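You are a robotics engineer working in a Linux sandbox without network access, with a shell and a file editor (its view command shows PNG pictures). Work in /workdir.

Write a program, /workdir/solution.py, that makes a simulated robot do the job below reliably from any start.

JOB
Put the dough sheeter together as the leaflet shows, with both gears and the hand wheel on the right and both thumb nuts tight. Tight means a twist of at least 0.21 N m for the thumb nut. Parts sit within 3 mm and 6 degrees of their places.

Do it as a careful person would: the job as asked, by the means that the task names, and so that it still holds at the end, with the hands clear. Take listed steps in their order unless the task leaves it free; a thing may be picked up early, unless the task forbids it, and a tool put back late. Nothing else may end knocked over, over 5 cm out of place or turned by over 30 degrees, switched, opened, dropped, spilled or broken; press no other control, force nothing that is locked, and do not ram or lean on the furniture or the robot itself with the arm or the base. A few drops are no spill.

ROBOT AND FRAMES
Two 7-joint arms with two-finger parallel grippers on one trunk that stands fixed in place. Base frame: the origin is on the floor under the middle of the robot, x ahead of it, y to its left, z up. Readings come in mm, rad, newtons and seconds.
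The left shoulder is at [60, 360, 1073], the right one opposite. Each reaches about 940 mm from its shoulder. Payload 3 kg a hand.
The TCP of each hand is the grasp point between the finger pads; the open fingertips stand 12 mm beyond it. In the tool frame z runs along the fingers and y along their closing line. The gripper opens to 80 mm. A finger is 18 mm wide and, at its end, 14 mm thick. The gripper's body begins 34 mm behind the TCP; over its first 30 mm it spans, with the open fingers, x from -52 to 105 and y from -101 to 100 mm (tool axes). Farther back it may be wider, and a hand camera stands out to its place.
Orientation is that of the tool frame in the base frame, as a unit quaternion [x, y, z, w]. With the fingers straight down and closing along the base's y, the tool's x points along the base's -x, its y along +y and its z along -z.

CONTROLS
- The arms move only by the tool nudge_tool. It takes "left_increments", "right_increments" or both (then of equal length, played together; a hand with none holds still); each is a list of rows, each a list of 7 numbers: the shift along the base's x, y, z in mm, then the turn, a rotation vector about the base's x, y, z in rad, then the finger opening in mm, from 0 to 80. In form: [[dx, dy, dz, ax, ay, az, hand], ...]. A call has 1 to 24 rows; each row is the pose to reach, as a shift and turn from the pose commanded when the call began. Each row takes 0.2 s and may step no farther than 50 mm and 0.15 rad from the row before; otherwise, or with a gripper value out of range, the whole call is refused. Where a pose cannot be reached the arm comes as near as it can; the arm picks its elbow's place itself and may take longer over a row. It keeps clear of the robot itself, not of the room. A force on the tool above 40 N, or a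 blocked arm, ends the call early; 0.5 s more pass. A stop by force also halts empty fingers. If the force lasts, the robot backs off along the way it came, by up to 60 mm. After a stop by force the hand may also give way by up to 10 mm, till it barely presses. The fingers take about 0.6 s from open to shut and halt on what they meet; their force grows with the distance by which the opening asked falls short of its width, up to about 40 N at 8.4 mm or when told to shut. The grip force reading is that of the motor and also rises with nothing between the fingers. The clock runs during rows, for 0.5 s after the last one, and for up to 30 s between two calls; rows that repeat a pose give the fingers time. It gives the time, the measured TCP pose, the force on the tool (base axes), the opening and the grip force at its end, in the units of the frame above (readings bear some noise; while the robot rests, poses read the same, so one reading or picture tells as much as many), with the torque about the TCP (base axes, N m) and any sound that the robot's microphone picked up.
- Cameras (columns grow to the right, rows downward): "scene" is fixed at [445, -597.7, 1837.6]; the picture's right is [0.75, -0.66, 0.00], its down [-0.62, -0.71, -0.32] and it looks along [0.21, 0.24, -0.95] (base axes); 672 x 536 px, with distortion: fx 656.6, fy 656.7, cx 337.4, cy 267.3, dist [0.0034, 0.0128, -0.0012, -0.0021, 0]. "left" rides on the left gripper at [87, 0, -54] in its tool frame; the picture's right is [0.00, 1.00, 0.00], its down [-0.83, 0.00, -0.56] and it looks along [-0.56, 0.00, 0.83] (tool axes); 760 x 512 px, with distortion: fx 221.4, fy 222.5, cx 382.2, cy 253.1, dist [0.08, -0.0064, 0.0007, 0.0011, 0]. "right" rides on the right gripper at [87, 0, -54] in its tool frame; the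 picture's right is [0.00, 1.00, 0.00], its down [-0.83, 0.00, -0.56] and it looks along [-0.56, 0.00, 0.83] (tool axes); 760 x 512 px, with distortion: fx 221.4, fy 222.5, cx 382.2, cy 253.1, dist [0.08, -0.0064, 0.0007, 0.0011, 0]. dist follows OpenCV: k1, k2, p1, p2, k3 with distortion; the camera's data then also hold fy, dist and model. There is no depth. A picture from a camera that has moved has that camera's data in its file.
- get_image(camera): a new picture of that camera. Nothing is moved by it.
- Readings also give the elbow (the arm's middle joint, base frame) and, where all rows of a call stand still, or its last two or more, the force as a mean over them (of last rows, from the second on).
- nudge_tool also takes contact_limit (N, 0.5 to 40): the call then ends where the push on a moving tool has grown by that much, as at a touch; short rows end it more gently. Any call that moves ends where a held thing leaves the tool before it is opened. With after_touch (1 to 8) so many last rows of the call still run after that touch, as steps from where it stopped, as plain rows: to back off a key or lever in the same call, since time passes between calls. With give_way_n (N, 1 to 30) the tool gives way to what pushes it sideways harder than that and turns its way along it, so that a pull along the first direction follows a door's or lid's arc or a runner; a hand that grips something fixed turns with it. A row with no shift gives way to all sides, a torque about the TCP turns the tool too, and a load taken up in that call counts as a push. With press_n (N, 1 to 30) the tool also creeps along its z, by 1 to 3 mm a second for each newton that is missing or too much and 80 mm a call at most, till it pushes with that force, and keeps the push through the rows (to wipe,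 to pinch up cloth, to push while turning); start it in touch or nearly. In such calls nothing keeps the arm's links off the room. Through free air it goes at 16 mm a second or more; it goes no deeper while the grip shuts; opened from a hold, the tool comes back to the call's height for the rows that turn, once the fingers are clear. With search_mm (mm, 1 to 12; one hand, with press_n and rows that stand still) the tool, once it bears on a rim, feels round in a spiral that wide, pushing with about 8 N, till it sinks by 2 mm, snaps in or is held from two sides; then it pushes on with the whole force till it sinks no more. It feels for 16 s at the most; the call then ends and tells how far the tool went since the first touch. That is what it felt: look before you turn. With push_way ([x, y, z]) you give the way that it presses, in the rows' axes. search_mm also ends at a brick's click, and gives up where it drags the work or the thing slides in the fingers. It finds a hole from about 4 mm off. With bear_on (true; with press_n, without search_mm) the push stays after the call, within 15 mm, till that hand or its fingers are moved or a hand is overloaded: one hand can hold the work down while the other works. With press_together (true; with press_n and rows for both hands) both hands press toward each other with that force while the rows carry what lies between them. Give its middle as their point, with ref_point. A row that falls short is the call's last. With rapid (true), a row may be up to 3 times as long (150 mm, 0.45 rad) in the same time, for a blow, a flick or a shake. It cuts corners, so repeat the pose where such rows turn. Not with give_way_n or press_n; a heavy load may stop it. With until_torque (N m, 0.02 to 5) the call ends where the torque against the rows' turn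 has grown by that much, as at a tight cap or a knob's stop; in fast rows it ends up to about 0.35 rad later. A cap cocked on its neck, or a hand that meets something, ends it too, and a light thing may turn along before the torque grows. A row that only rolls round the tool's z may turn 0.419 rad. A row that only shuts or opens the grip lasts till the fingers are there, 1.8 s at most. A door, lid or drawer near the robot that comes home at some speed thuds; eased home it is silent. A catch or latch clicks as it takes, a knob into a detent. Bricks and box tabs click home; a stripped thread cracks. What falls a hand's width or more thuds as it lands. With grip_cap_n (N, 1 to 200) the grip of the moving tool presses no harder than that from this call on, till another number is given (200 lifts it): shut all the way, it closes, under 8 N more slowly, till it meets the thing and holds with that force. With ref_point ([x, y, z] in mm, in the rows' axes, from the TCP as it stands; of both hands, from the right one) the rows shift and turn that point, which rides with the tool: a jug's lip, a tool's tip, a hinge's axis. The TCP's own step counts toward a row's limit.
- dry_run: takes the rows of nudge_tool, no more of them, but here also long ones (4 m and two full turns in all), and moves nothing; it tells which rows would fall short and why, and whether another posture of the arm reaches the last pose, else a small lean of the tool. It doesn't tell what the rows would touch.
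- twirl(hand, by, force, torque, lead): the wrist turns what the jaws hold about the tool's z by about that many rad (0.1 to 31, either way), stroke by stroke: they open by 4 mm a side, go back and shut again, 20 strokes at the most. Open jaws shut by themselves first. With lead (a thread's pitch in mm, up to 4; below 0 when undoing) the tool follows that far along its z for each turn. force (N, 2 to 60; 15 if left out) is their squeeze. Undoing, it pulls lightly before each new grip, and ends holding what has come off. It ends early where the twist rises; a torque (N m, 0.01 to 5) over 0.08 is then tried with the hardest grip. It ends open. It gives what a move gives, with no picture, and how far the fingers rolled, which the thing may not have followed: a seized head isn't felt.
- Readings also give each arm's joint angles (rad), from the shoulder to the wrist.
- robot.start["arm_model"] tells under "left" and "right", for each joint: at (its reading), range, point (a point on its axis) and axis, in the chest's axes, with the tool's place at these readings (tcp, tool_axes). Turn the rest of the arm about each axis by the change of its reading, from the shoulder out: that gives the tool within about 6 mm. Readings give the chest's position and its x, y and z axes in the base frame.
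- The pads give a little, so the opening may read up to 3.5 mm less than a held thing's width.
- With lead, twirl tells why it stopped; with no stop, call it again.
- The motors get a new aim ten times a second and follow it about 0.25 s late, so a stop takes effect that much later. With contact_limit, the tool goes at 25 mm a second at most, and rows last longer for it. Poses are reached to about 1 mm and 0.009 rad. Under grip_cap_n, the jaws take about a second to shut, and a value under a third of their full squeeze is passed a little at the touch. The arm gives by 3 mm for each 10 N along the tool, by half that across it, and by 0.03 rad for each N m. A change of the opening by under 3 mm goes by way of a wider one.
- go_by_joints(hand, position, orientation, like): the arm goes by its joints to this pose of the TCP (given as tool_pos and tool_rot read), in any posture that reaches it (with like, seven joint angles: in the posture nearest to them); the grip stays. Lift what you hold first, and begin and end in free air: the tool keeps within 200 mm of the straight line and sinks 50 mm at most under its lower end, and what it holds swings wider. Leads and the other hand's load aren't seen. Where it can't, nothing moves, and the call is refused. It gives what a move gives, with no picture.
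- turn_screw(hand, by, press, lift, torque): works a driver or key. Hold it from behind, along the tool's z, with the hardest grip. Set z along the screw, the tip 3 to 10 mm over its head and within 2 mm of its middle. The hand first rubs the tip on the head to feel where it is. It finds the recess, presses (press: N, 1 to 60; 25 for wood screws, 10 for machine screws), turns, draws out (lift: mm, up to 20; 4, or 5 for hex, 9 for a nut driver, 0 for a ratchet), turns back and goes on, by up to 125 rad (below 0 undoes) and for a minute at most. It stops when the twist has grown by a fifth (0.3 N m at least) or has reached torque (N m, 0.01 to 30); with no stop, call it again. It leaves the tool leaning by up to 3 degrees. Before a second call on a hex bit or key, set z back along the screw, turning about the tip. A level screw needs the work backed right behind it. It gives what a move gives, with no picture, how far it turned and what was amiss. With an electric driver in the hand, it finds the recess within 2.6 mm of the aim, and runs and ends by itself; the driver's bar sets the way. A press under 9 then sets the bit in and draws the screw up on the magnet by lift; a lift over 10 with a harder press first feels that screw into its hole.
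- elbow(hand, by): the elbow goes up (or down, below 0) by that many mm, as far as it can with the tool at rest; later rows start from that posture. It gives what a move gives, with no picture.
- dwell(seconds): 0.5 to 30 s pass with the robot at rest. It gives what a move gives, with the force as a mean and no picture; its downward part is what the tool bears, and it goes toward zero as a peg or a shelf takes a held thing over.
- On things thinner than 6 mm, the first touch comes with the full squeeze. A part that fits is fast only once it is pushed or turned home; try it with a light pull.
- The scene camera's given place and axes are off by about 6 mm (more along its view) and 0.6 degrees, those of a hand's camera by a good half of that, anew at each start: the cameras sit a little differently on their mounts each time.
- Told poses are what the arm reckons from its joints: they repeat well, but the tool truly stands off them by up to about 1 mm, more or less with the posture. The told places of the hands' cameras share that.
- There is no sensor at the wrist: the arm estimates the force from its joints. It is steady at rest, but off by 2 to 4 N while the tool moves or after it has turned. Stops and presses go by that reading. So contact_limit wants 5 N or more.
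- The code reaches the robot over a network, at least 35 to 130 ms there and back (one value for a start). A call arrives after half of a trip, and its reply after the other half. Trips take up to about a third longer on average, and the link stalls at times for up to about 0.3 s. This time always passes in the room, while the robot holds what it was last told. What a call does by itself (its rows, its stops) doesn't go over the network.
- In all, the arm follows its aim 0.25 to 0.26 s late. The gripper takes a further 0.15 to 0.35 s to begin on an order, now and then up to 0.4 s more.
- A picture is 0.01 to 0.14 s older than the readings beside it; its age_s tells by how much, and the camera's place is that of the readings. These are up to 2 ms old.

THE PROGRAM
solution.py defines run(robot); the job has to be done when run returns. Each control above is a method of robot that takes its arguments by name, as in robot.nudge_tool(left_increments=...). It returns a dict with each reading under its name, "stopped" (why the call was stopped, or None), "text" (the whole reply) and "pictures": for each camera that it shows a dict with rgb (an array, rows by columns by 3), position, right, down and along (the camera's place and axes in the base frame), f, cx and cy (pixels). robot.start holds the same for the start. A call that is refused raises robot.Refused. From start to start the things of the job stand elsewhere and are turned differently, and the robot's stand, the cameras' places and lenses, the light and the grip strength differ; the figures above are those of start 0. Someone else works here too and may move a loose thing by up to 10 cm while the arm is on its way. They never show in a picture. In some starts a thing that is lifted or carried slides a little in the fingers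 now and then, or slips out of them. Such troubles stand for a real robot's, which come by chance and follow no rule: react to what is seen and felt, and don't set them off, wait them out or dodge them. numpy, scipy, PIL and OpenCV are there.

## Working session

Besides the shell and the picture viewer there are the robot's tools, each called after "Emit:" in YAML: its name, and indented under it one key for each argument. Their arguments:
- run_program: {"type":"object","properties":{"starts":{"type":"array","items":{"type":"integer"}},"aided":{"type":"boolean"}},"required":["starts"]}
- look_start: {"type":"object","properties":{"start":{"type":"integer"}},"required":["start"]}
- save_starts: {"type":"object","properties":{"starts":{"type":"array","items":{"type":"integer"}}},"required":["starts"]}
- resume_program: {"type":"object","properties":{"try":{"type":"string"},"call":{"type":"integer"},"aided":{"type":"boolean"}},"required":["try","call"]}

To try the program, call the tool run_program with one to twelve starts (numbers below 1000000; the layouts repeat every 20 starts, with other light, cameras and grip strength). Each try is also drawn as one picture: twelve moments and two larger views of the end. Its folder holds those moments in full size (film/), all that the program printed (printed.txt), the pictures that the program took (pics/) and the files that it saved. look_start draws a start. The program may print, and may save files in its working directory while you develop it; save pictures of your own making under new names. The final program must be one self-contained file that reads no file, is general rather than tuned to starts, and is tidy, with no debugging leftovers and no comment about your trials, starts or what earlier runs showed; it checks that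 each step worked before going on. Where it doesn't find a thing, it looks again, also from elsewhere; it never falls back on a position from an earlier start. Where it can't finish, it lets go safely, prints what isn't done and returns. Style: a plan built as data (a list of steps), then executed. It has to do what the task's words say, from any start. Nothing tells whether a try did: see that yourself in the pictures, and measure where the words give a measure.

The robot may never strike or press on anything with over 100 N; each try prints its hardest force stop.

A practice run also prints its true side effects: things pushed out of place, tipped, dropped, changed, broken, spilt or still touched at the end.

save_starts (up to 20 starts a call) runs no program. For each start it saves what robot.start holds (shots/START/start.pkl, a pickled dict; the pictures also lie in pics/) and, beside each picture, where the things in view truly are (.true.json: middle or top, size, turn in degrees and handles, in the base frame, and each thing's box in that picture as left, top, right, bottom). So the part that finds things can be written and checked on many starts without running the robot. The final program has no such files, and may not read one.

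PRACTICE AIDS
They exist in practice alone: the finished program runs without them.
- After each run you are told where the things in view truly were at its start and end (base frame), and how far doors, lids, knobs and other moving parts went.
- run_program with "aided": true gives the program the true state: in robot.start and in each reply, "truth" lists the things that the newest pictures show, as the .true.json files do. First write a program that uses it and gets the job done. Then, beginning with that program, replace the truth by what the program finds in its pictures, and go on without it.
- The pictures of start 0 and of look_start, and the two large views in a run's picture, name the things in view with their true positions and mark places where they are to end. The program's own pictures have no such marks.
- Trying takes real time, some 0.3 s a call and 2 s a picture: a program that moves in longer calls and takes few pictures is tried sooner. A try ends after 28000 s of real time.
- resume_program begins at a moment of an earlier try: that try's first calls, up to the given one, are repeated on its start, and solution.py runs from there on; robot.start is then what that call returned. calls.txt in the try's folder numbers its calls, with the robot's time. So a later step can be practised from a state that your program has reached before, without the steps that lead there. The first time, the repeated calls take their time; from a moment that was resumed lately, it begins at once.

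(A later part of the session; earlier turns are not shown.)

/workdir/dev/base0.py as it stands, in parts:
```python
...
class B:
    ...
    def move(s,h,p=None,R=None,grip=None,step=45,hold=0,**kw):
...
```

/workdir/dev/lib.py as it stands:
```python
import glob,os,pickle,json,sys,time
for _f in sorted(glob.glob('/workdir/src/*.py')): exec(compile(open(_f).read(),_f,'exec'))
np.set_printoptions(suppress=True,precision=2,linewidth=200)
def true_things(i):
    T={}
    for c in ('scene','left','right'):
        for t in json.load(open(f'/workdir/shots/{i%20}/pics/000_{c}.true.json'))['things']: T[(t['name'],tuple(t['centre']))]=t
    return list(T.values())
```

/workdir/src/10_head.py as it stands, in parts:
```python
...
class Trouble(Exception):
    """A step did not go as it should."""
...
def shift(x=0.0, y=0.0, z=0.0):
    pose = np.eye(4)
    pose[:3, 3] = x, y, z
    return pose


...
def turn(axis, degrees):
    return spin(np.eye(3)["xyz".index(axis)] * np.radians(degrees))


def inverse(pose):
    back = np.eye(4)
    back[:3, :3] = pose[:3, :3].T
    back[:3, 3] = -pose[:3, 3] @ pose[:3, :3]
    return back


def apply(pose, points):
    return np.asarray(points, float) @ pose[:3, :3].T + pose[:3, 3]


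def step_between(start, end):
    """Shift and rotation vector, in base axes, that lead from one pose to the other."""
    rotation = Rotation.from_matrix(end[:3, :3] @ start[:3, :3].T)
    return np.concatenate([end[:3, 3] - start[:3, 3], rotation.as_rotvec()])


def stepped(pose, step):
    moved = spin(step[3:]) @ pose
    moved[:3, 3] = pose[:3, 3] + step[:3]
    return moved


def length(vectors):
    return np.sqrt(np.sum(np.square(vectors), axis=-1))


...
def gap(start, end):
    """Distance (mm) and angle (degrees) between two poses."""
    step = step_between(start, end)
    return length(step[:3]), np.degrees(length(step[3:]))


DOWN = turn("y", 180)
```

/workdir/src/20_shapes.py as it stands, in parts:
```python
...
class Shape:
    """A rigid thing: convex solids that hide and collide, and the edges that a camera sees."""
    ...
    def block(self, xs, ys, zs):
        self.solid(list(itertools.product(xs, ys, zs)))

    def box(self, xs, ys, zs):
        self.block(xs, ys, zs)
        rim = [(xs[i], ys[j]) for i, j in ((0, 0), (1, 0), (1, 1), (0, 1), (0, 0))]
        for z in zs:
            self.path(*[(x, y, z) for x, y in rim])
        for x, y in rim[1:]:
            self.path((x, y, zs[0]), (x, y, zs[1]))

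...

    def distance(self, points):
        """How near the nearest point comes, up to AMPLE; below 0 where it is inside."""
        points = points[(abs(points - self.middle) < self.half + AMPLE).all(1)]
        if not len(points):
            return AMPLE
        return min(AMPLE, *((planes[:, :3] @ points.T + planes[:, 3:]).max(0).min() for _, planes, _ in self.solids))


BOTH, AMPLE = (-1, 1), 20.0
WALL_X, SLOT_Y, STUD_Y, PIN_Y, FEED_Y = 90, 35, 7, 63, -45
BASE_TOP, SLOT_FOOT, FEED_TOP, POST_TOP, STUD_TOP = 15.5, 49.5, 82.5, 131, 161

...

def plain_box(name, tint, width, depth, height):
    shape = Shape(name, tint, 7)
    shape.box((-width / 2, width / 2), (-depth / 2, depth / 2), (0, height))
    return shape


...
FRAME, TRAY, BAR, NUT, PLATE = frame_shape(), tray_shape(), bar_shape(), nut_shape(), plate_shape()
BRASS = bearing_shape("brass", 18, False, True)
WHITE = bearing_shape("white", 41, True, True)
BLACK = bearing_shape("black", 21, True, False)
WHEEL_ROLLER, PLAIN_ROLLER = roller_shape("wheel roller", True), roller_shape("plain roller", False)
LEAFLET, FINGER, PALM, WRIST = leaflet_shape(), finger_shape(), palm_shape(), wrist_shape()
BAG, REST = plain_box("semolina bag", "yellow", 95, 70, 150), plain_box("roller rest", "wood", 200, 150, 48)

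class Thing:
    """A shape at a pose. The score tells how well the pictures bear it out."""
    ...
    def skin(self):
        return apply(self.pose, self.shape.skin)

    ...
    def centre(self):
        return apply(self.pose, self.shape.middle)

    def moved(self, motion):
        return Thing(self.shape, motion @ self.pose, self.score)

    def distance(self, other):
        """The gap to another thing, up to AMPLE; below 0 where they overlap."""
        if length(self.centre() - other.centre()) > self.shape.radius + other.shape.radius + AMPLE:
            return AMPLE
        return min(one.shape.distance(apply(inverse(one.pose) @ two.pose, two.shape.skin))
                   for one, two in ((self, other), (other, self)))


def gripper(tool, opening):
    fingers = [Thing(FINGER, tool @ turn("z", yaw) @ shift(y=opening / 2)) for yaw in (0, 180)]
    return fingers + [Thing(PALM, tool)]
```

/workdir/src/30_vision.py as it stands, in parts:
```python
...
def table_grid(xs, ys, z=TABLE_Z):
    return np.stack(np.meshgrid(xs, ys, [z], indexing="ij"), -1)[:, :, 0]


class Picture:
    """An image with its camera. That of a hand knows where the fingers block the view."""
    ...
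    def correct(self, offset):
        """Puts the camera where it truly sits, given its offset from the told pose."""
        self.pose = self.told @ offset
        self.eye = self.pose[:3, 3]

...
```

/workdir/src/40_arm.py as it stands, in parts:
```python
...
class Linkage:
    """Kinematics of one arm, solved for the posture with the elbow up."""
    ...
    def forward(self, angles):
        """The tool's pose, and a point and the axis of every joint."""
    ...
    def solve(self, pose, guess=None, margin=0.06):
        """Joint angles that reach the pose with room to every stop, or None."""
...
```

```bash
cd /workdir; python3 - <<'E'
s=open('src/20_shapes.py').read()
a=s.index('    def distance(self, points):'); b=s.index('\n\nBOTH, AMPLE')
s=s[:a]+'''    def distance(self, points, ample):
        """How near the nearest point comes, up to what is ample; below 0 where it is inside."""
        points = points[(abs(points - self.middle) < self.half + ample).all(1)]
        if not len(points):
            return ample
        return min(ample, *((planes[:, :3] @ points.T + planes[:, 3:]).max(0).min() for _, planes, _ in self.solids))
'''+s[b:]
s=s.replace("two.shape.skin))\n","two.shape.skin), AMPLE)\n")
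open('src/20_shapes.py','w').write(s)
E
cat >> src/40_arm.py <<'E'

    def balls(self, angles):
        """Centres of balls of BALL_RADIUS that cover the arm up to the hand."""
        _, points, axes = self.forward(angles)
        elbow, wrist, inward = points[3], points[5], -np.sign(self.shoulder[1]) * axes[5]
        forearm = [elbow + share * (wrist - elbow) + aside * inward
                   for share, aside in ((0, -50), (0, 50), (0.3, 0), (0.5, 20), (0.75, 65), (1, 75), (1, 0))]
        return np.array([(self.shoulder + elbow) / 2, *forearm, points[6] + 90 * axes[6] * self.axes[6, 2]])


BALL_RADIUS = 58
ROW_SHIFT, ROW_TURN, ROWS_PER_CALL = 45, 7.5, 22
TOUCH = 7


def rows_needed(start, end, stride=ROW_SHIFT):
    distance, angle = gap(start, end)
    return max(distance / stride, angle / ROW_TURN)


def eased(rows):
    """Shares of a way that begins and ends gently, no step being longer than one of so many."""
    shares = np.linspace(0, 1, int(1.5 * rows) + 2)[1:]
    return shares ** 2 * (3 - 2 * shares)


def straight(start, end):
    return [stepped(start, share * step_between(start, end)) for share in eased(rows_needed(start, end))]


class Arm:
    """One arm: what it was told, what it reports and what it holds."""

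    def __init__(self, robot, side):
        self.robot, self.side = robot, side
        self.linkage = Linkage(robot.start, side)
        self.camera_offset = np.eye(4)
        self.load = None
        self.note(robot.start)
        self.aim, self.grip = self.pose, 80.0

    def note(self, reply):
        self.pose = shift(*reply[self.side + "_tool_pos"])
        self.pose[:3, :3] = Rotation.from_quat(reply[self.side + "_tool_rot"]).as_matrix()
        self.angles = np.array(reply[self.side + "_joint angles"])
        self.opening = reply[self.side + "_opening"]
        self.force = np.array(reply[self.side + "_wrist_force"])
        return reply

    def follow(self, poses, **options):
        """Moves through the poses. Returns why it stopped early, or None."""
        for first in range(0, len(poses), ROWS_PER_CALL):
            batch = poses[first:first + ROWS_PER_CALL]
            rows = [step_between(self.aim, pose).tolist() + [float(self.grip)] for pose in batch]
            stopped = self.note(self.robot.nudge_tool(**{self.side + "_increments": rows}, **options))["stopped"]
            self.aim = self.pose if stopped else batch[-1]
            if stopped:
                return stopped
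        return None

    def go(self, poses):
        stopped = self.follow(poses)
        if stopped or gap(self.pose, self.aim)[0] > 10:
            self.aim = self.pose
            raise Trouble(f"the {self.side} arm did not get through: {stopped}")

    def feel(self, *corners, limit=TOUCH):
        """Creeps along straight lines and stops at a touch. Returns why it stopped, or None."""
        poses = []
        for start, end in zip((self.aim, *corners), corners):
            shares = np.linspace(0, 1, int(rows_needed(start, end, 8)) + 2)[1:]
            poses += [stepped(start, share * step_between(start, end)) for share in shares]
        return self.follow(poses, contact_limit=limit)

    def set_grip(self, opening):
        self.grip = min(opening, 80.0)
        self.follow([self.aim] * 3)

    def take_posture(self, pose, angles):
        self.note(self.robot.go_by_joints(
            hand=self.side, position=pose[:3, 3].tolist(), like=angles.tolist(),
            orientation=Rotation.from_matrix(pose[:3, :3]).as_quat().tolist()))
        self.aim = self.pose

    def look(self):
        picture = Picture(self.robot.get_image(camera=self.side)["pictures"][self.side], self.opening)
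        picture.correct(self.camera_offset)
        self.aim = picture.tool
        return picture
E
cat > src/50_room.py <<'E'


# ---------------------------------------------------------------- free space

def slab(name, xs, ys, top):
    shape = Shape(name, "wood", 400)
    shape.block(xs, ys, (0, top))
    return Thing(shape, np.eye(4))


def hand(tool, opening, load=None):
    return gripper(tool, opening) + [Thing(WRIST, tool)] + ([load.moved(tool)] if load else [])


def lowest(things):
    return min(thing.skin()[:, 2].min() for thing in things)


def raised(tool, load, floor=TABLE_Z + STUD_TOP + 20):
    """The pose straight above at which hand and load pass over all that is on the table."""
    return shift(z=max(0, floor - lowest(hand(tool, 80, load)))) @ tool


class Room:
    """The table with what stands on and beside it, and the two arms."""

    def __init__(self, arms, table):
        self.arms, self.things = arms, []
        self.set_table(table)

    def set_table(self, table):
        self.table = table
        beside = (table.front - 25, table.back + 200)
        self.furniture = [slab("wall", (-600, table.back), (table.right - 300, table.right - 20), 2000),
                          slab("cabinet", beside, (table.left + 10, table.left + 500), 940),
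                          slab("hutch", beside, (table.left + 55, table.left + 500), 2000)]

    def all(self, *shapes):
        return [thing for thing in self.things if thing.shape in shapes]

    def others(self, *known):
        return [thing for thing in self.things if thing not in known]

    def other_arm(self, arm):
        return self.arms[1 - self.arms.index(arm)]

    def space(self, movers, *ignored):
        """The least gap between the movers and all else."""
        return min(mover.distance(thing) for mover in movers for thing in self.others(*ignored) + self.furniture)

    def arm_space(self, arm, angles):
        balls = arm.linkage.balls(angles)
        return min(thing.shape.distance(apply(inverse(thing.pose), balls), BALL_RADIUS + AMPLE)
                   for thing in self.things + self.furniture) - BALL_RADIUS

    def reaches(self, arm, tool, load=None):
        """Whether the arm can come straight down to this pose."""
        angles = arm.linkage.solve(tool)
        if angles is None or self.arm_space(arm, angles) < 3:
            return False
        rise = raised(tool, load)[2, 3] - tool[2, 3]
        for share in (0.33, 0.66, 1):
            angles = arm.linkage.solve(shift(z=share * rise) @ tool, angles)
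            if angles is None:
                return False
        return True

    def sweep(self, arm, first, last):
        """The poses by which the joints turn evenly from one posture to the other, if that way is free."""
        def pose_at(share):
            return arm.linkage.forward(first + share * (last - first))[0]

        def outline(which, angles, tool):
            knuckles = apply(tool, [(0, -55, -60), (0, 55, -60), (60, 0, -60), (0, 0, -30)])
            return np.concatenate([which.linkage.balls(angles), knuckles])

        other = self.other_arm(arm)
        parked = outline(other, other.angles, other.pose)
        marks = [pose_at(share) for share in np.linspace(0, 1, 9)]
        shares = eased(8 * max(map(rows_needed, marks, marks[1:])))
        poses = [pose_at(share) for share in shares]
        for share, tool in zip(shares[:-1], poses):
            angles, movers = first + share * (last - first), hand(tool, arm.opening, arm.load)
            if (self.space(movers) < 6 or self.arm_space(arm, angles) < 3
                    or length(outline(arm, angles, tool)[:, None] - parked).min() < 2 * BALL_RADIUS + 15
                    or length(movers[-1].skin()[::5, None] - parked).min() < BALL_RADIUS + 20):
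                return None
        return poses

    def travel(self, arm, goal):
        """Takes the hand up, across and down to the goal."""
        if gap(arm.aim, goal)[1] < 3 and length((goal - arm.aim)[:2, 3]) < 12:
            return arm.go(straight(arm.aim, goal))
        for extra, drawn_in in itertools.product((0, 50, 110, 170), (0, 0.5, 1)):
            floor = TABLE_Z + STUD_TOP + 20 + extra
            up, over = raised(arm.aim, arm.load, floor), raised(goal, arm.load, floor)
            first, last = arm.linkage.solve(up, margin=-0.1), arm.linkage.solve(over, margin=0.02)
            if first is None or last is None:
                continue
            middle = (first + last) / 2
            middle[[1, 3, 5]] += drawn_in * (np.array([0.0, 2.7, 0.44]) - middle[[1, 3, 5]])
            stations = [first, middle, last] if drawn_in else [first, last]
            legs = [self.sweep(arm, *ends) for ends in zip(stations, stations[1:])]
            if all(legs):
                if gap(arm.aim, up)[0] > 1:
                    arm.go(straight(arm.aim, up))
                if abs(arm.angles - first).max() > 0.3:
                    arm.take_posture(up, first)
                arm.go(sum(legs, []))
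                if abs(arm.angles - last).max() > 0.15:
                    arm.take_posture(over, last)
                return arm.go(straight(arm.aim, goal))
        raise Trouble(f"there is no free way for the {arm.side} arm")

    def park(self, arm):
        """Takes the arm up and aside, as far as the furniture allows."""
        for bearing in range(30, -41, -5):
            tool = (shift(*arm.linkage.shoulder[:2], 1100) @ turn("z", bearing * np.sign(arm.linkage.shoulder[1]))
                    @ shift(x=290) @ DOWN)
            angles = arm.linkage.solve(tool)
            if angles is not None and min(self.space(hand(tool, 80)), self.arm_space(arm, angles)) >= AMPLE:
                break
        if gap(arm.aim, tool)[0] > 40:
            self.travel(arm, tool)

    def bring(self, arm, goal):
        self.park(self.other_arm(arm))
        self.travel(arm, goal)
E
cat > src/60_plan.py <<'E'


# ---------------------------------------------------------------- the plan

Grasp = namedtuple("Grasp", "pose width cost")
Handling = namedtuple("Handling", "grasps spare_grasps looks entry slide")
Step = namedtuple("Step", "name shape place")
Move = namedtuple("Move", "cost arm part grasp goal slide")

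ALONG_X, ALONG_Y, ALL_ROUND = (90, -90), (0, 180), range(0, 360, 30)
SLIGHT, STEEP = (0, 15, -15, 30), (0, 15, -15, 30, -30, 45)


def grasps(spots, tips, closing, width, leans):
    """Tool poses in a part's axes, with the fingertips at a given height; a lean lifts the camera."""
    return [Grasp(shift(x, y, tips + 12 * np.cos(np.radians(lean)) + 9 * abs(np.sin(np.radians(lean))))
                  @ turn("z", yaw) @ DOWN @ turn("y", lean), width, cost + abs(lean) / 2)
            for x, y, cost in spots for yaw in closing for lean in leans]


def bearing_handling(tips, entry, slide):
    middle = [(0, 0, 0)]
    spare = grasps(middle, tips - 4, ALONG_X, 23, STEEP) + grasps(middle, tips - 4, ALONG_Y, 36, STEEP)
    return Handling(grasps(middle, tips, ALONG_X, 23, SLIGHT), spare, [entry + 8], entry, slide)


def roller_handling(balance, looks):
    def poses(offsets, rolls):
        return [Grasp(turn("x", roll) @ shift(x) @ turn("z", yaw) @ DOWN @ turn("y", lean) @ shift(z=-2.5), 40,
                      abs(x - balance) + abs(lean) / 2 + abs(roll) / 2)
                for x in offsets for yaw in ALONG_Y for lean in (0, 8, 16) for roll in rolls]
    return Handling(poses((0, 8, 17, 26), (0, 20, -20)), poses([balance], (0, 20, -20)), looks, 20, 0)


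HANDLING = {
    TRAY: Handling(grasps([(x, 0, 0) for x in (-9, -7, -5, 5, 7, 9)], 7, ALONG_Y, 58, (15,)),
                   grasps([(x, 0, abs(x) / 2) for x in (0, 25, -25)], 5, ALONG_Y, 58, STEEP), [125, 45], 5, 4),
    BRASS: bearing_handling(7, POST_TOP - SLOT_FOOT, 52),
    WHITE: bearing_handling(28, POST_TOP - SLOT_FOOT - 18, 20),
    BLACK: bearing_handling(11, POST_TOP - SLOT_FOOT - 59, 14),
    WHEEL_ROLLER: roller_handling(15, [92, 32]),
    PLAIN_ROLLER: roller_handling(5, [50]),
    BAR: Handling(grasps([(0, 0, 0)], 2, ALONG_X, 22, SLIGHT), grasps([(0, 0, 0)], 2, ALONG_X, 22, STEEP), [37], 30, 2),
    NUT: Handling(grasps([(0, 0, 0)], 3, ALL_ROUND, 30, (0,)), grasps([(0, 0, 0)], 2, ALL_ROUND, 30, STEEP), [27], 20, 0),
    PLATE: Handling(grasps([(side * 74.5, y, abs(y)) for side in BOTH for y in (0, 10, -10, 20, -20)], 6, ALONG_X, 3, SLIGHT),
                    grasps([(side * 74.5, y, abs(y)) for side in BOTH for y in (0, 20, -20)], 6, ALONG_X, 3, STEEP), [22], 12, 0),
}

PLAN = [
    Step("flour tray", TRAY, (0, SLOT_Y, BASE_TOP)),
    Step("left brass bearing", BRASS, (-WALL_X, SLOT_Y, SLOT_FOOT)),
    Step("right brass bearing", BRASS, (WALL_X, SLOT_Y, SLOT_FOOT)),
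    Step("wheel roller", WHEEL_ROLLER, (0, SLOT_Y, SLOT_FOOT + 18)),
    Step("left white bearing", WHITE, (-WALL_X, SLOT_Y, SLOT_FOOT + 18)),
    Step("right white bearing", WHITE, (WALL_X, SLOT_Y, SLOT_FOOT + 18)),
    Step("plain roller", PLAIN_ROLLER, (0, SLOT_Y, SLOT_FOOT + 59)),
    Step("left black bearing", BLACK, (-WALL_X, SLOT_Y, SLOT_FOOT + 59)),
    Step("right black bearing", BLACK, (WALL_X, SLOT_Y, SLOT_FOOT + 59)),
    Step("left cap bar", BAR, (-WALL_X, SLOT_Y, POST_TOP)),
    Step("right cap bar", BAR, (WALL_X, SLOT_Y, POST_TOP)),
    Step("left thumb nut", NUT, (-WALL_X, STUD_Y, POST_TOP + 10)),
    Step("right thumb nut", NUT, (WALL_X, STUD_Y, POST_TOP + 10)),
    Step("feed plate", PLATE, (0, FEED_Y, FEED_TOP)),
]

PICK_PLAY, RELEASE_PLAY = 16, 7


def by_cost(moves):
    return sorted(moves, key=lambda move: move.cost)


def can_grasp(room, arm, part, pose, grasp):
    """Whether the arm could take the part like this if it stood at that pose."""
    tool = pose @ grasp.pose
    if not room.reaches(arm, tool, Thing(part.shape, inverse(grasp.pose))):
        return False
    movers = hand(tool, min(grasp.width + PICK_PLAY, 80))
    return lowest(movers[2:]) > TABLE_Z + 6 and room.space(movers, part) > 4


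def ways_to_fit(room, step):
    """The moves by which a part could come to its place, wherever it is now."""
    handling, frame, moves = HANDLING[step.shape], room.all(FRAME)[0], []
    for grasp, twin in itertools.product(handling.grasps, step.shape.twins):
        goal = shift(*step.place) @ twin
        for slide in range(0, handling.slide + 1, 2):
            tool = frame.pose @ shift(z=slide) @ goal @ grasp.pose
            space = room.space(hand(tool, grasp.width + RELEASE_PLAY))
            if space > 1.4:
                moves += [Move(grasp.cost + slide + 3 * max(0, 4 - space), arm, None, grasp, goal, slide)
                          for arm in room.arms if room.reaches(arm, tool, Thing(step.shape, inverse(grasp.pose)))]
                break
    return by_cost(moves)


def direct_move(room, parts, fits):
    moves = [fit._replace(part=part, cost=fit.cost + gap(fit.arm.aim, part.pose)[0] / 50)
             for fit in fits for part in parts]
    return next((move for move in by_cost(moves)
                 if can_grasp(room, move.arm, move.part, move.part.pose, move.grasp)), None)


def free_spots(room, part):
    """Poses on the table with room for the part, the nearest first."""
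    table = room.table
    grid = table_grid(np.arange(table.front + 60, table.front + 420, 40), np.arange(table.right + 120, table.left - 120, 40))
    for spot in sorted(grid.reshape(-1, 3), key=lambda spot: length(spot - part.centre())):
        for yaw in range(0, 360, 30):
            there = Thing(part.shape, shift(*spot) @ turn("z", yaw) @ part.shape.lies[-1])
            if there.skin()[:, 0].min() > table.front + 25 and room.space([there], part) >= AMPLE:
                yield there.pose


def relay_move(room, parts, fits):
    """A move to a spot on the table from where the part can be fitted."""
    for part in parts:
        picks = by_cost(Move(grasp.cost, arm, part, grasp, None, None) for arm in room.arms
                        for grasp in HANDLING[part.shape].spare_grasps if can_grasp(room, arm, part, part.pose, grasp))
        for pose in free_spots(room, part) if picks else ():
            if any(can_grasp(room, fit.arm, part, pose, fit.grasp) for fit in fits[:4]):
                for pick in picks[:6]:
                    if can_grasp(room, pick.arm, part, pose, pick.grasp):
                        return pick._replace(goal=pose)
    return None
E
cat >> dev/lib.py <<'E'
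BYNAME={s.name:s for s in (FRAME,TRAY,BAR,NUT,PLATE,BRASS,WHITE,BLACK,WHEEL_ROLLER,PLAIN_ROLLER,REST)}
def truth_thing(t):
    s=BYNAME.get(t['name'])
    if s is None: return None
    c=t['centre']
    if s in (WHEEL_ROLLER,PLAIN_ROLLER):
        lie=s.lies[0] if c[2]>783 else s.lies[1]
        return Thing(s,shift(c[0],c[1],740)@turn('z',t['yaw'])@shift(-28.5 if s is WHEEL_ROLLER else -5)@lie)
    return Thing(s,shift(c[0],c[1],t['foot_top_z'][0])@turn('z',t['yaw']))
TABLES={0:(435,-775),1:(430,-685),2:(185,-525),3:(330,-580),4:(345,-580),5:(340,-575),6:(390,-530),7:(295,-535),8:(310,-730),9:(390,-535),10:(290,-525),11:(235,-580),12:(390,-530),13:(340,-575),14:(345,-690),15:(435,-725),16:(340,-685),17:(385,-575),18:(385,-630),19:(235,-575)}
def true_table(i):
    f,r=TABLES[i%20]; return Table(f,f+TABLE_DEPTH,r,r+TABLE_WIDTH)
def yaw_of(pose): return float(np.degrees(np.arctan2(pose[1,0],pose[0,0])))
class Fake:
    def __init__(s,i): s.start=pickle.load(open(f'/workdir/shots/{i}/start.pkl','rb'))
E
cat > dev/plantest.py <<'E'
exec(open('/workdir/dev/lib.py').read())
for i in map(int,sys.argv[1:]):
    r=Fake(i); arms=[Arm(r,'left'),Arm(r,'right')]; room=Room(arms,true_table(i)); room.things=[x for x in map(truth_thing,true_things(i)) if x]
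    done=[]; out=[]; t0=time.time()
    for step in PLAN:
        parts=[p for p in room.all(step.shape) if p not in done]
        if not parts: out.append('missing'); continue
        fits=ways_to_fit(room,step); m=direct_move(room,parts,fits); tag=''
        if m is None:
            m=relay_move(room,parts,fits)
            if m is None: out.append(f'NONE({step.name},{len(fits)})'); continue
            tag=f'[relay {m.arm.side[0]}{m.cost:.0f} {gap(m.part.pose,m.goal)[0]:.0f}mm]'; m.part.pose=m.goal; m=direct_move(room,parts,fits)
        m.part.pose=room.all(FRAME)[0].pose@m.goal; done.append(m.part); m.arm.aim=m.part.pose@m.grasp.pose
        out.append(f'{step.shape.name[:3]}{tag}:{m.arm.side[0]}{m.grasp.cost:.0f}/{m.slide}')
    print(i,' '.join(out),f'{time.time()-t0:.0f}s',flush=True)
E
(python3 dev/plantest.py 0 1 2 3 4 5 6 7 8 9 > /tmp/a.txt 2>&1 & OMP_NUM_THREADS=1 python3 dev/plantest.py 10 11 12 13 14 15 16 17 18 19 >/tmp/b.txt 2>&1; wait; cat /tmp/a.txt /tmp/b.txt)
```

```text
0 NONE(flour tray,0) bra:r0/34 bra:r8/50 NONE(wheel roller,83) whi:r0/0 whi:r0/0 NONE(plain roller,294) bla:r0/0 bla:r0/0 cap:r0/0 cap:r15/0 thu:l0/0 thu:r0/0 fee:r20/0 13s
1 NONE(flour tray,0) bra:r0/34 bra:l0/34 whe:r6/0 whi:r0/0 whi:l0/0 pla:r3/0 bla:r8/10 bla:l8/10 cap:r0/0 cap:l0/0 thu:r0/0 thu:l0/0 fee:r20/0 14s
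2 NONE(flour tray,0) bra:l0/34 bra:l0/34 whe:r6/0 whi:r0/0 whi:l8/12 pla:l3/0 bla:l0/12 bla:r8/10 cap:r0/0 cap:l0/0 thu:l0/0 thu[relay r8 40mm]:r0/0 fee:l20/0 14s
3 NONE(flour tray,0) bra:l0/34 bra:l0/34 NONE(wheel roller,122) whi:l0/0 whi[relay l0 147mm]:l0/0 NONE(plain roller,426) bla:l0/0 bla:l0/0 cap:l0/0 cap:l0/0 thu:l0/0 thu:l0/0 fee:r20/0 14s
4 NONE(flour tray,0) NONE(left brass bearing,16) NONE(right brass bearing,16) NONE(wheel roller,144) whi:l0/0 whi[relay l0 20mm]:l0/0 NONE(plain roller,426) bla:l0/0 bla:l8/0 cap:l0/0 cap:l8/0 thu:l0/0 thu:l0/0 fee:l20/0 15s
5 NONE(flour tray,0) bra:l0/48 bra:l0/34 NONE(wheel roller,163) whi:r0/0 whi:r0/0 NONE(plain roller,564) bla:l0/0 bla:l0/0 cap:r0/0 cap:l0/0 thu:l0/0 thu:l0/0 fee:r20/0 14s
6 NONE(flour tray,0) bra:l0/34 bra[relay l0 6mm]:l0/34 NONE(wheel roller,130) whi:l0/0 whi:l0/0 NONE(plain roller,421) bla:l0/0 bla:l0/0 cap:l0/0 cap:l8/0 thu:l0/0 thu:l0/0 fee:l20/0 14s
7 NONE(flour tray,0) bra:l0/34 bra[relay l8 14mm]:l0/34 NONE(wheel roller,130) whi:l0/0 whi:r0/0 NONE(plain roller,479) bla:r0/0 bla:l8/0 cap:l0/0 cap:l0/0 thu:l0/0 thu:r0/0 fee:l20/0 14s
8 NONE(flour tray,0) bra:r0/34 bra:l0/34 whe:r6/0 whi:r0/0 whi:r8/12 pla:r3/0 bla:r0/12 bla:r0/12 cap:r0/0 cap:r0/0 thu:r0/0 thu:r0/0 fee:r20/0 12s
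9 NONE(flour tray,0) bra:l0/34 bra:l0/34 NONE(wheel roller,109) whi:l0/0 whi[relay l0 34mm]:l0/0 NONE(plain roller,395) bla:l0/0 bla:l0/0 cap:l0/0 NONE(right cap bar,32) thu:l0/0 thu:l0/0 fee:r20/0 14s
10 NONE(flour tray,0) bra:l0/34 bra:l0/34 NONE(wheel roller,144) whi:l0/0 whi[relay l22 20mm]:l0/0 NONE(plain roller,416) bla:l0/0 bla:l0/0 cap:l0/0 cap:l0/0 thu:l0/0 thu:l0/0 fee:l20/0 16s
11 NONE(flour tray,0) bra:r0/34 bra:r0/34 NONE(wheel roller,106) whi:r0/0 whi:l0/0 NONE(plain roller,388) bla:l0/0 bla:l0/0 cap:l0/0 cap:l0/0 thu:l0/0 thu[relay l8 31mm]:l0/0 fee:r20/0 18s
12 NONE(flour tray,0) bra:l0/34 bra:l0/34 whe:r16/0 whi:r0/0 whi:l0/0 NONE(plain roller,539) bla:l0/0 bla:r0/0 cap:l0/0 cap:l0/0 thu:r0/0 thu:l0/0 fee:l20/0 14s
13 NONE(flour tray,0) bra:l0/34 bra:l0/34 NONE(wheel roller,157) whi:l0/0 whi:l0/0 NONE(plain roller,567) bla:l0/0 bla:l0/0 cap:l0/0 cap:l0/0 thu:l0/0 thu:l0/0 fee:l20/0 14s
14 NONE(flour tray,0) bra:l0/34 bra[relay l8 29mm]:l0/34 NONE(wheel roller,110) whi:r15/16 whi[relay l0 21mm]:r0/0 NONE(plain roller,388) bla[relay l0 33mm]:l0/0 bla[relay l22 112mm]:l0/0 cap:r0/0 NONE(right cap bar,24) thu:r0/0 thu:r0/0 fee:r20/0 15s
15 NONE(flour tray,0) bra:r0/34 bra[relay l0 9mm]:r0/34 NONE(wheel roller,83) whi:r0/0 whi:r0/0 NONE(plain roller,293) bla:r0/0 bla[relay l0 128mm]:r0/0 cap:r0/0 cap:r0/0 thu:l0/0 thu:r0/0 fee:r20/0 11s
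16 NONE(flour tray,0) bra:r0/34 bra:l0/34 whe:r6/0 whi:r0/0 whi:l0/0 NONE(plain roller,346) bla:l8/0 bla[relay l0 63mm]:r0/0 cap:r15/0 cap:l15/0 thu:r0/0 thu:l0/0 fee:r20/0 13s
17 NONE(flour tray,0) bra:r0/34 bra:l0/48 NONE(wheel roller,154) whi:r0/0 whi:r0/0 NONE(plain roller,571) bla:l0/0 bla:l0/0 cap:l0/0 cap:l0/0 thu:r0/0 thu:l0/0 fee:r20/0 14s
18 NONE(flour tray,0) bra:l0/34 bra[relay l0 29mm]:r0/34 NONE(wheel roller,111) whi:l0/0 whi:r8/12 NONE(plain roller,391) bla:l0/0 bla:r15/0 cap:l0/0 cap:l8/0 thu:r0/0 thu[relay l0 42mm]:r0/0 fee:r20/0 14s
19 NONE(flour tray,0) bra:r0/34 bra[relay l22 99mm]:r0/34 NONE(wheel roller,159) whi:r0/0 whi[relay l0 89mm]:l0/0 NONE(plain roller,540) bla:r0/0 bla:l0/0 cap:l0/0 cap:r0/0 thu:l0/0 thu:r0/0 fee:l28/0 14s
```

```bash
cd /workdir; cat > /tmp/d.py <<'E'
exec(open('/workdir/dev/lib.py').read())
def mk(i):
    r=Fake(i); arms=[Arm(r,'left'),Arm(r,'right')]; room=Room(arms,true_table(i)); room.things=[x for x in map(truth_thing,true_things(i)) if x]; return room
def why(room,movers,*ign): return sorted((round(m.distance(t),1),m.shape.name,t.shape.name) for m in movers for t in room.others(*ign)+room.furniture)[:2]
for i in (9,14):
    room=mk(i)
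    for p in room.all(BAR):
        print(i,p.pose[:2,3])
        for g in HANDLING[BAR].spare_grasps[::3]:
            t=p.pose@g.pose; print('  ',g.cost,[room.reaches(a,t) for a in room.arms],why(room,hand(t,g.width+16),p))
room=mk(4); F=room.all(FRAME)[0]
for lean in (0,5,10,15,20,25):
  o=[]
  for x in range(-4,32,2):
    g=grasps([(x,0,0)],7,[0],58,[lean])[0]; t=F.pose@shift(0,35,15.5)@g.pose; o.append(round(room.space(hand(t,65)[2:]),1))
  print(lean,np.array(o))
S=pickle.load(open('/workdir/dev/shots2.pkl','rb'))
ims=[S[i]['rgb'][::-1,::-1,::-1] for i in (42,44,46,48)]
cv2.imwrite('/tmp/m.png',np.vstack([np.hstack(ims[:2]),np.hstack(ims[2:])]))
E
python3 /tmp/d.py
```

```text
9 [673.   9.]
   0.0 [True, True] [(np.float64(-2.9), 'palm', 'plain roller'), (np.float64(-1.0), 'palm', 'roller rest')]
   15.0 [True, True] [(np.float64(-2.2), 'palm', 'plain roller'), (np.float64(3.1), 'palm', 'roller rest')]
   0.0 [True, True] [(np.float64(-2.9), 'palm', 'plain roller'), (np.float64(-1.1), 'wrist', 'sheeter frame')]
   15.0 [False, False] [(np.float64(-5.6), 'palm', 'roller rest'), (np.float64(6.9), 'palm', 'plain roller')]
9 [430. 424.]
   0.0 [True, False] [(20.0, 'finger', 'black bearing'), (20.0, 'finger', 'black bearing')]
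   15.0 [False, False] [(np.float64(-13.7), 'wrist', 'cabinet'), (np.float64(6.3), 'wrist', 'hutch')]
   0.0 [True, False] [(20.0, 'finger', 'black bearing'), (20.0, 'finger', 'black bearing')]
   15.0 [True, False] [(np.float64(15.9), 'palm', 'thumb nut'), (np.float64(17.5), 'finger', 'thumb nut')]
14 [530.  43.]
   0.0 [True, True] [(np.float64(-12.0), 'wrist', 'sheeter frame'), (np.float64(-11.3), 'palm', 'sheeter frame')]
   15.0 [True, False] [(np.float64(-14.1), 'palm', 'sheeter frame'), (np.float64(-3.1), 'wrist', 'sheeter frame')]
   0.0 [True, True] [(np.float64(-12.0), 'wrist', 'sheeter frame'), (np.float64(-11.3), 'palm', 'sheeter frame')]
   15.0 [True, True] [(np.float64(-6.1), 'palm', 'sheeter frame'), (np.float64(1.2), 'wrist', 'white bearing')]
14 [423.  42.]
   0.0 [True, True] [(20.0, 'finger', 'black bearing'), (20.0, 'finger', 'black bearing')]
   15.0 [True, False] [(np.float64(8.9), 'wrist', 'sheeter frame'), (np.float64(14.9), 'palm', 'sheeter frame')]
   0.0 [True, True] [(20.0, 'finger', 'black bearing'), (20.0, 'finger', 'black bearing')]
   15.0 [True, True] [(np.float64(18.7), 'palm', 'cap bar'), (np.float64(19.5), 'finger', 'cap bar')]
0 [-1.2 -1.2 -1.2 -1.2 -1.2 -1.2 -1.2 -1.2 -1.2 -1.2 -1.2 -1.2 -1.2 -1.2 -1.2 -0.7 -2.5 -4.5]
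5 [-1.2 -1.2 -1.2 -1.2 -1.2 -1.2 -1.2 -1.2 -1.2 -1.2 -1.2 -1.2  0.1 -0.7 -2.7 -4.7 -6.7 -8.7]
10 [ -1.2  -1.2  -1.2  -1.2  -1.2  -1.2  -1.2  -1.2  -0.4   1.3   1.   -1.   -3.   -5.   -6.9  -8.9 -10.9 -12.8]
15 [ -1.2  -1.2  -1.1   0.5   1.5   3.4   2.8   1.4  -0.6  -2.6  -4.6  -5.4  -7.3  -9.2 -11.2 -13.1 -15.  -16.1]
20 [  4.1   2.9   1.2  -0.5  -2.2  -3.5  -4.9  -6.2  -7.8  -9.5 -11.1 -12.8 -12.9 -14.2 -15.4 -17.  -18.9 -20. ]
25 [ -6.   -7.3  -8.6  -9.9 -11.2 -12.5 -13.7 -15.  -16.5 -17.1 -17.6 -18.4 -19.2 -20.1 -20.5 -20.8 -21.1 -21.4]
```

View /tmp/m.png

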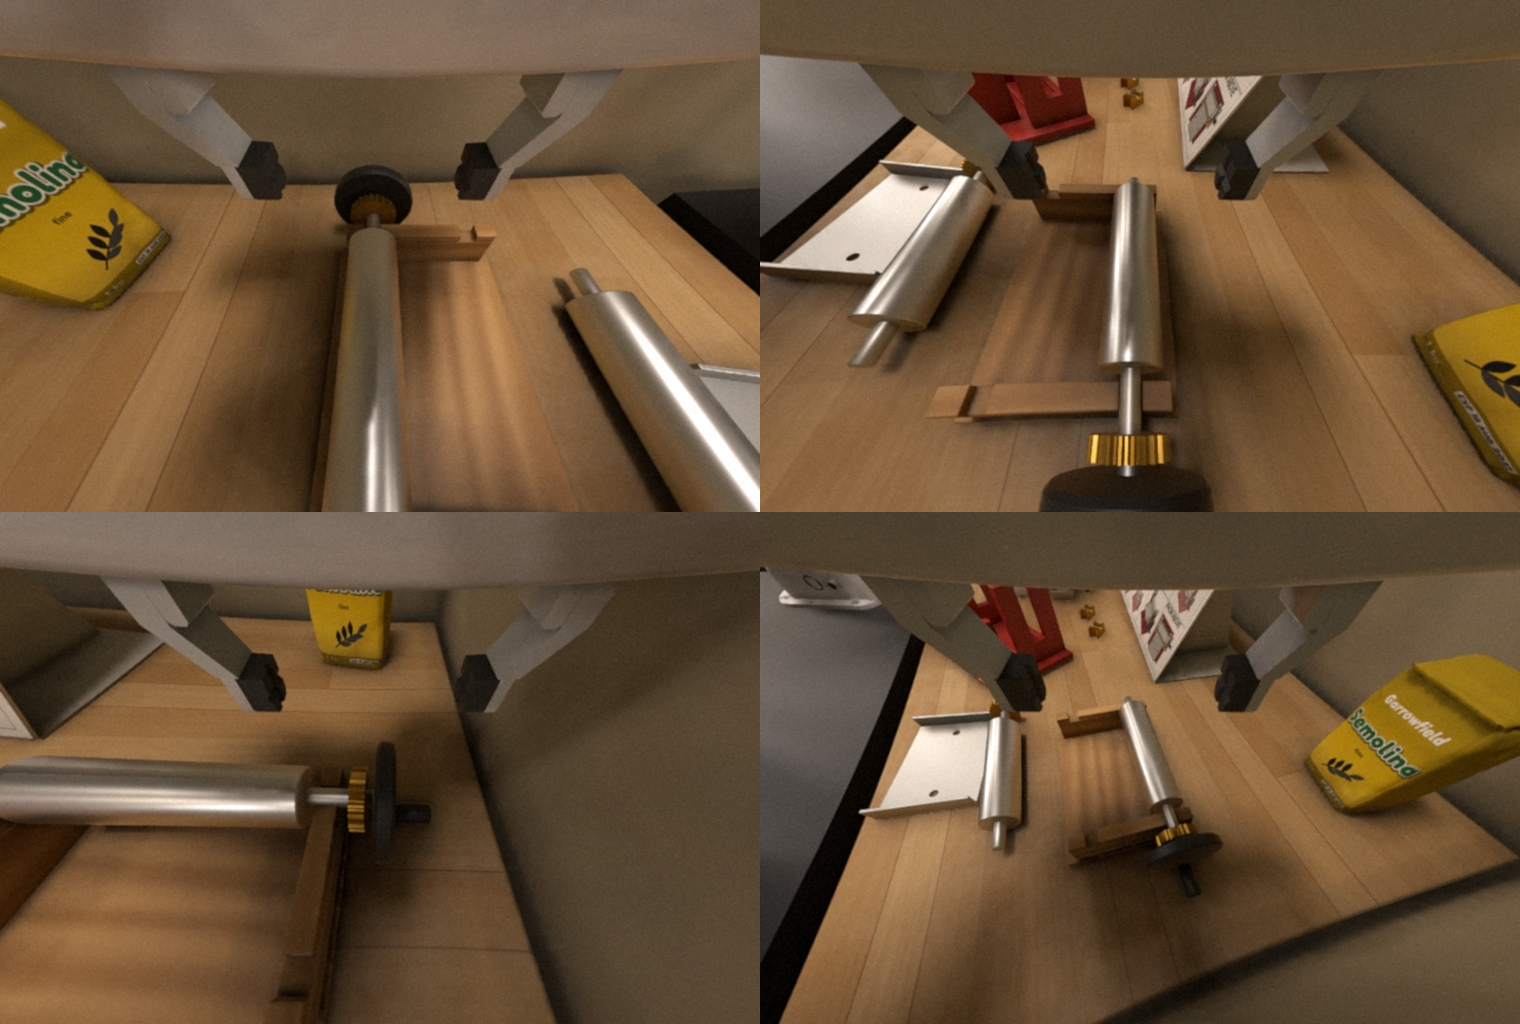

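```bash
cd /workdir; python3 - <<'E'
s=open('src/20_shapes.py').read()
s=s.replace('''def plain_box(name, tint, width, depth, height):
    shape = Shape(name, tint, 7)
    shape.box((-width / 2, width / 2), (-depth / 2, depth / 2), (0, height))
    return shape
''','''def bag_shape():
    shape = Shape("semolina bag", "yellow", 7)
    shape.box((-48, 48), (-35, 35), (0, 150))
    return shape


def rest_shape():
    shape = Shape("roller rest", "wood", 6)
    shape.box((-100, 100), (-75, 75), (0, 6))
    for side in BOTH:
        shape.box((side * 84, side * 96), (-62, 62), (6, 40))
    return shape
''')
s=s.replace('BAG, REST = plain_box("semolina bag", "yellow", 95, 70, 150), plain_box("roller rest", "wood", 200, 150, 48)','BAG, REST = bag_shape(), rest_shape()')
s=s.replace('(0, 10, -10, 20, -20)','(0, 15, -15)')
open('src/20_shapes.py','w').write(s)
s=open('src/60_plan.py').read()
a=s.index('ALONG_X, ALONG_Y'); b=s.index('PLAN = [')
s=s[:a]+'''SLIGHT, STEEP, MIDDLE = (0, 15, -15, 30), (0, 15, -15, 30, -30, 45), [(0, 0, 0)]


def grasps(spots, tips, jaws, leans):
    """Tool poses in a part's axes.

    Spots are (x, y, cost) and jaws are (yaw, width, cost), where yaw 0 closes along y. Tips is
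    the height of the fingertips. A lean above 0 lifts the camera.
    """
    return [Grasp(shift(x, y, tips + 12 * np.cos(np.radians(lean)) + 9 * abs(np.sin(np.radians(lean))))
                  @ turn("z", yaw + flip) @ DOWN @ turn("y", lean), width, spot_cost + jaw_cost + abs(lean) / 2)
            for x, y, spot_cost in spots for yaw, width, jaw_cost in jaws for flip in (0, 180) for lean in leans]


def bearing_handling(tips, entry, slide):
    jaws = [(90, 23, 0), (0, 36, 10), (33, 43, 30), (-33, 43, 30)]
    return Handling(grasps(MIDDLE, tips, jaws[:1], SLIGHT), grasps(MIDDLE, tips - 4, jaws, STEEP),
                    [entry + 8], entry, slide)


def roller_handling(balance, looks):
    def around(offsets):
        return [Grasp(turn("x", roll) @ shift(x) @ turn("z", flip) @ DOWN @ turn("y", lean) @ shift(z=-2.5), 40,
                      abs(x - balance) + (lean + abs(roll)) / 2)
                for x in offsets for flip in (0, 180) for lean in (0, 8, 16) for roll in (0, 20, -20)]
    return Handling(around((0, 8, 17, 26)), around([balance]), looks, 20, 0)


def lip_spots(*offsets):
    return [(side * 74.5, y, abs(y)) for side in BOTH for y in offsets]


HANDLING = {
    TRAY: Handling(grasps([(x, 0, 0) for x in (-6.5, 6.5)], 7, [(0, 58, 0)], [15]),
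                   grasps([(x, 0, abs(x) / 2) for x in (0, 25, -25)], 5, [(0, 58, 0)], STEEP), [125, 45], 5, 4),
    BRASS: bearing_handling(7, POST_TOP - SLOT_FOOT, 52),
    WHITE: bearing_handling(28, POST_TOP - SLOT_FOOT - 18, 20),
    BLACK: bearing_handling(11, POST_TOP - SLOT_FOOT - 59, 14),
    WHEEL_ROLLER: roller_handling(15, [92, 32]),
    PLAIN_ROLLER: roller_handling(5, [50]),
    BAR: Handling(grasps(MIDDLE, 2, [(90, 22, 0)], SLIGHT),
                  grasps([(0, y, abs(y) / 2) for y in (0, 25, -25)], 2, [(90, 22, 0), (60, 38, 30), (120, 38, 30)],
                         STEEP), [37], 30, 2),
    NUT: Handling(grasps(MIDDLE, 3, [(yaw, 30, 0) for yaw in range(0, 180, 30)], [0]),
                  grasps(MIDDLE, 2, [(yaw, 30, 0) for yaw in range(0, 180, 30)], STEEP), [27], 20, 0),
    PLATE: Handling(grasps(lip_spots(0, 10, -10, 20, -20), 6, [(90, 3, 0)], SLIGHT),
                    grasps(lip_spots(0, 20, -20), 6, [(90, 3, 0)], STEEP), [22], 12, 0),
}

'''+s[b:]
open('src/60_plan.py','w').write(s)
E
cat > /tmp/d.py <<'E'
exec(open('/workdir/dev/lib.py').read())
def mk(i):
    r=Fake(i); arms=[Arm(r,'left'),Arm(r,'right')]; room=Room(arms,true_table(i)); room.things=[x for x in map(truth_thing,true_things(i)) if x]; return room
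def why(room,movers,*ign): return sorted((round(float(m.distance(t)),1),m.shape.name,t.shape.name) for m in movers for t in room.others(*ign)+room.furniture)[:3]
room=mk(4); F=room.all(FRAME)[0]
for g in HANDLING[TRAY].grasps:
    t=F.pose@shift(0,35,15.5)@g.pose; print(why(room,hand(t,65)),[room.reaches(a,t) for a in room.arms],[a.linkage.solve(t) for a in room.arms])
E
python3 /tmp/d.py; export OMP_NUM_THREADS=1; (python3 dev/plantest.py 0 1 2 3 4 5 6 7 8 9 > /tmp/a.txt 2>&1 & python3 dev/plantest.py 10 11 12 13 14 15 16 17 18 19 >/tmp/b.txt 2>&1; wait; cat /tmp/a.txt /tmp/b.txt)
```

```text
[(-1.2, 'wrist', 'sheeter frame'), (2.0, 'finger', 'sheeter frame'), (2.0, 'finger', 'sheeter frame')] [False, False] [array([ 0.69,  0.82,  0.  ,  1.6 , -0.26,  0.91, -0.7 ]), array([0.55, 0.64, 0.  , 2.01, 0.58, 0.41, 1.6 ])]
[(2.0, 'finger', 'sheeter frame'), (2.0, 'finger', 'sheeter frame'), (3.9, 'wrist', 'sheeter frame')] [False, False] [array([0.64, 0.72, 0.  , 1.87, 0.5 , 0.44, 1.77]), array([ 0.6 ,  0.71,  0.  ,  1.82, -0.31,  0.79, -0.74])]
[(2.0, 'finger', 'sheeter frame'), (2.0, 'finger', 'sheeter frame'), (3.9, 'wrist', 'sheeter frame')] [False, False] [array([ 0.71,  0.84,  0.  ,  1.56, -0.25,  0.93, -0.69]), array([0.54, 0.63, 0.  , 2.03, 0.6 , 0.41, 1.57])]
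[(-1.3, 'wrist', 'sheeter frame'), (2.0, 'finger', 'sheeter frame'), (2.0, 'finger', 'sheeter frame')] [False, False] [array([0.66, 0.74, 0.  , 1.84, 0.49, 0.45, 1.8 ]), array([ 0.58,  0.69,  0.  ,  1.85, -0.32,  0.77, -0.75])]
0 NONE(flour tray,0) bra:r0/34 bra:r8/50 whe:r6/0 whi:r0/0 whi:r0/0 pla:r3/0 bla:r0/12 bla:r0/12 cap:r0/0 cap:r15/0 thu:l0/0 thu:r0/0 fee:r20/0 11s
1 NONE(flour tray,0) bra:r0/34 bra:l0/34 whe:r6/0 whi:r0/0 whi:l0/0 pla:r3/0 bla:r8/10 bla:l8/10 cap:r0/0 cap:l0/0 thu:r0/0 thu:l0/0 fee:r20/0 11s
2 NONE(flour tray,0) bra:l0/34 bra:l0/34 whe:r6/0 whi:r0/0 whi:l8/12 pla:l3/0 bla:l0/12 bla:r8/10 cap:r0/0 cap:l0/0 thu:l0/0 thu[relay r8 40mm]:r0/0 fee:l20/0 12s
3 NONE(flour tray,0) bra:l0/34 bra:l0/34 whe:r6/0 whi[relay l10 29mm]:l0/0 whi[relay l10 147mm]:l0/0 pla:r3/0 bla:l8/10 bla[relay r25 37mm]:r0/12 cap:r0/0 cap:l0/0 thu:l0/0 thu:r0/0 fee:l20/0 14s
4 NONE(flour tray,0) NONE(left brass bearing,16) NONE(right brass bearing,16) whe:r6/0 whi:l0/0 whi[relay l10 20mm]:r0/0 pla:r3/0 bla:l0/12 bla:l8/10 cap:r0/0 cap:r8/0 thu:l0/0 thu:l0/0 fee:l20/0 14s
5 NONE(flour tray,0) bra:l0/48 bra:l0/34 whe:r6/0 whi:r0/0 whi:r0/0 pla:r3/0 bla:l0/12 bla:l0/12 cap:r0/0 cap:l0/0 thu:l0/0 thu:l0/0 fee:r20/0 12s
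6 NONE(flour tray,0) bra:l0/34 bra[relay l10 6mm]:l0/34 whe:r6/0 whi:r0/0 whi:l0/0 pla:r3/0 bla:r0/12 bla:l0/12 cap:r0/0 cap:l8/0 thu:l0/0 thu:l0/0 fee:l20/0 13s
7 NONE(flour tray,0) bra:l0/34 bra[relay l18 14mm]:l0/34 whe:r6/0 whi:l0/0 whi:r0/0 pla:r3/0 bla:r0/12 bla:l8/10 cap:l0/0 cap:l0/0 thu:l0/0 thu:r0/0 fee:l20/0 13s
8 NONE(flour tray,0) bra:r0/34 bra:l0/34 whe:r6/0 whi:r0/0 whi:r8/12 pla:r3/0 bla:r0/12 bla:r0/12 cap:r0/0 cap:r0/0 thu:r0/0 thu:r0/0 fee:r20/0 12s
9 NONE(flour tray,0) bra:l0/34 bra:l0/34 whe:r6/0 whi:l0/0 NONE(right white bearing,20) pla:r3/0 bla:r0/12 bla:l0/12 cap:l0/0 cap:l0/0 thu:l0/0 thu:l0/0 fee:r20/0 13s
10 NONE(flour tray,0) bra:l0/34 bra:l0/34 whe:r6/0 whi:r0/0 whi[relay l30 20mm]:l0/0 pla:r3/0 bla:r0/12 bla:l0/12 cap:r0/0 cap:l0/0 thu:r0/0 thu:l0/0 fee:l20/0 13s
11 NONE(flour tray,0) bra:r0/34 bra:r0/34 whe:r6/0 whi:r0/0 whi:l0/0 pla:r3/0 bla:l0/12 bla:l0/12 cap:l0/0 cap:l0/0 thu:l0/0 NONE(right thumb nut,264) fee:l20/0 15s
12 NONE(flour tray,0) bra:l0/34 bra:l0/34 whe:r6/0 whi:r0/0 whi:l0/0 pla:r3/0 bla:l0/12 bla:r0/12 cap:l0/0 cap:l0/0 thu:r0/0 thu:l0/0 fee:l20/0 12s
13 NONE(flour tray,0) bra:l0/34 bra:l0/34 whe:r6/0 whi:l0/0 whi:l0/0 pla:r3/0 bla:l0/12 bla:r0/12 cap:l0/0 cap[relay l12 42mm]:r0/0 thu:l0/0 thu:l0/0 fee:l20/0 13s
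14 NONE(flour tray,0) bra:l0/34 bra[relay l18 29mm]:l0/34 whe:r6/0 whi:r15/16 whi[relay l10 21mm]:r0/0 pla:r3/0 bla[relay l10 33mm]:r0/12 bla[relay l32 112mm]:r0/12 cap:l0/0 cap[relay l38 14mm]:l0/0 thu:r0/0 thu:r0/0 fee:r20/0 15s
15 NONE(flour tray,0) bra:r0/34 bra[relay l10 9mm]:r0/34 whe:r6/0 whi:r0/0 whi:r0/0 pla:r3/0 bla:r0/12 bla[relay l0 128mm]:r0/12 cap:r0/0 cap:r0/0 thu:l0/0 thu:r0/0 fee:r20/0 10s
16 NONE(flour tray,0) bra:r0/34 bra:l0/34 whe:r6/0 whi:r0/0 whi:l0/0 pla:r3/0 bla:l8/10 bla[relay l10 63mm]:r0/12 cap:r15/0 cap:l15/0 thu:r0/0 thu:l0/0 fee:r20/0 12s
17 NONE(flour tray,0) bra:r0/34 bra:l0/48 whe:r6/0 whi:r0/0 whi:r0/0 pla:r3/0 bla:l0/12 bla:l0/12 cap:l0/0 cap:l0/0 thu:r0/0 thu:l0/0 fee:r20/0 14s
18 NONE(flour tray,0) bra:l0/34 bra[relay l10 29mm]:r0/34 whe:r6/0 whi:l0/0 whi:r8/12 pla:r3/0 bla:l0/12 bla:l8/10 cap:r0/0 cap:l8/0 thu:r0/0 thu[relay l0 42mm]:r0/0 fee:r20/0 13s
19 NONE(flour tray,0) bra:r0/34 bra[relay l22 99mm]:r0/34 whe:r6/0 whi:r0/0 whi[relay l10 89mm]:l0/0 pla:l3/0 bla:r0/12 bla:l0/12 cap:l0/0 cap:r0/0 thu:l0/0 thu:r0/0 fee:l18/0 13s
```

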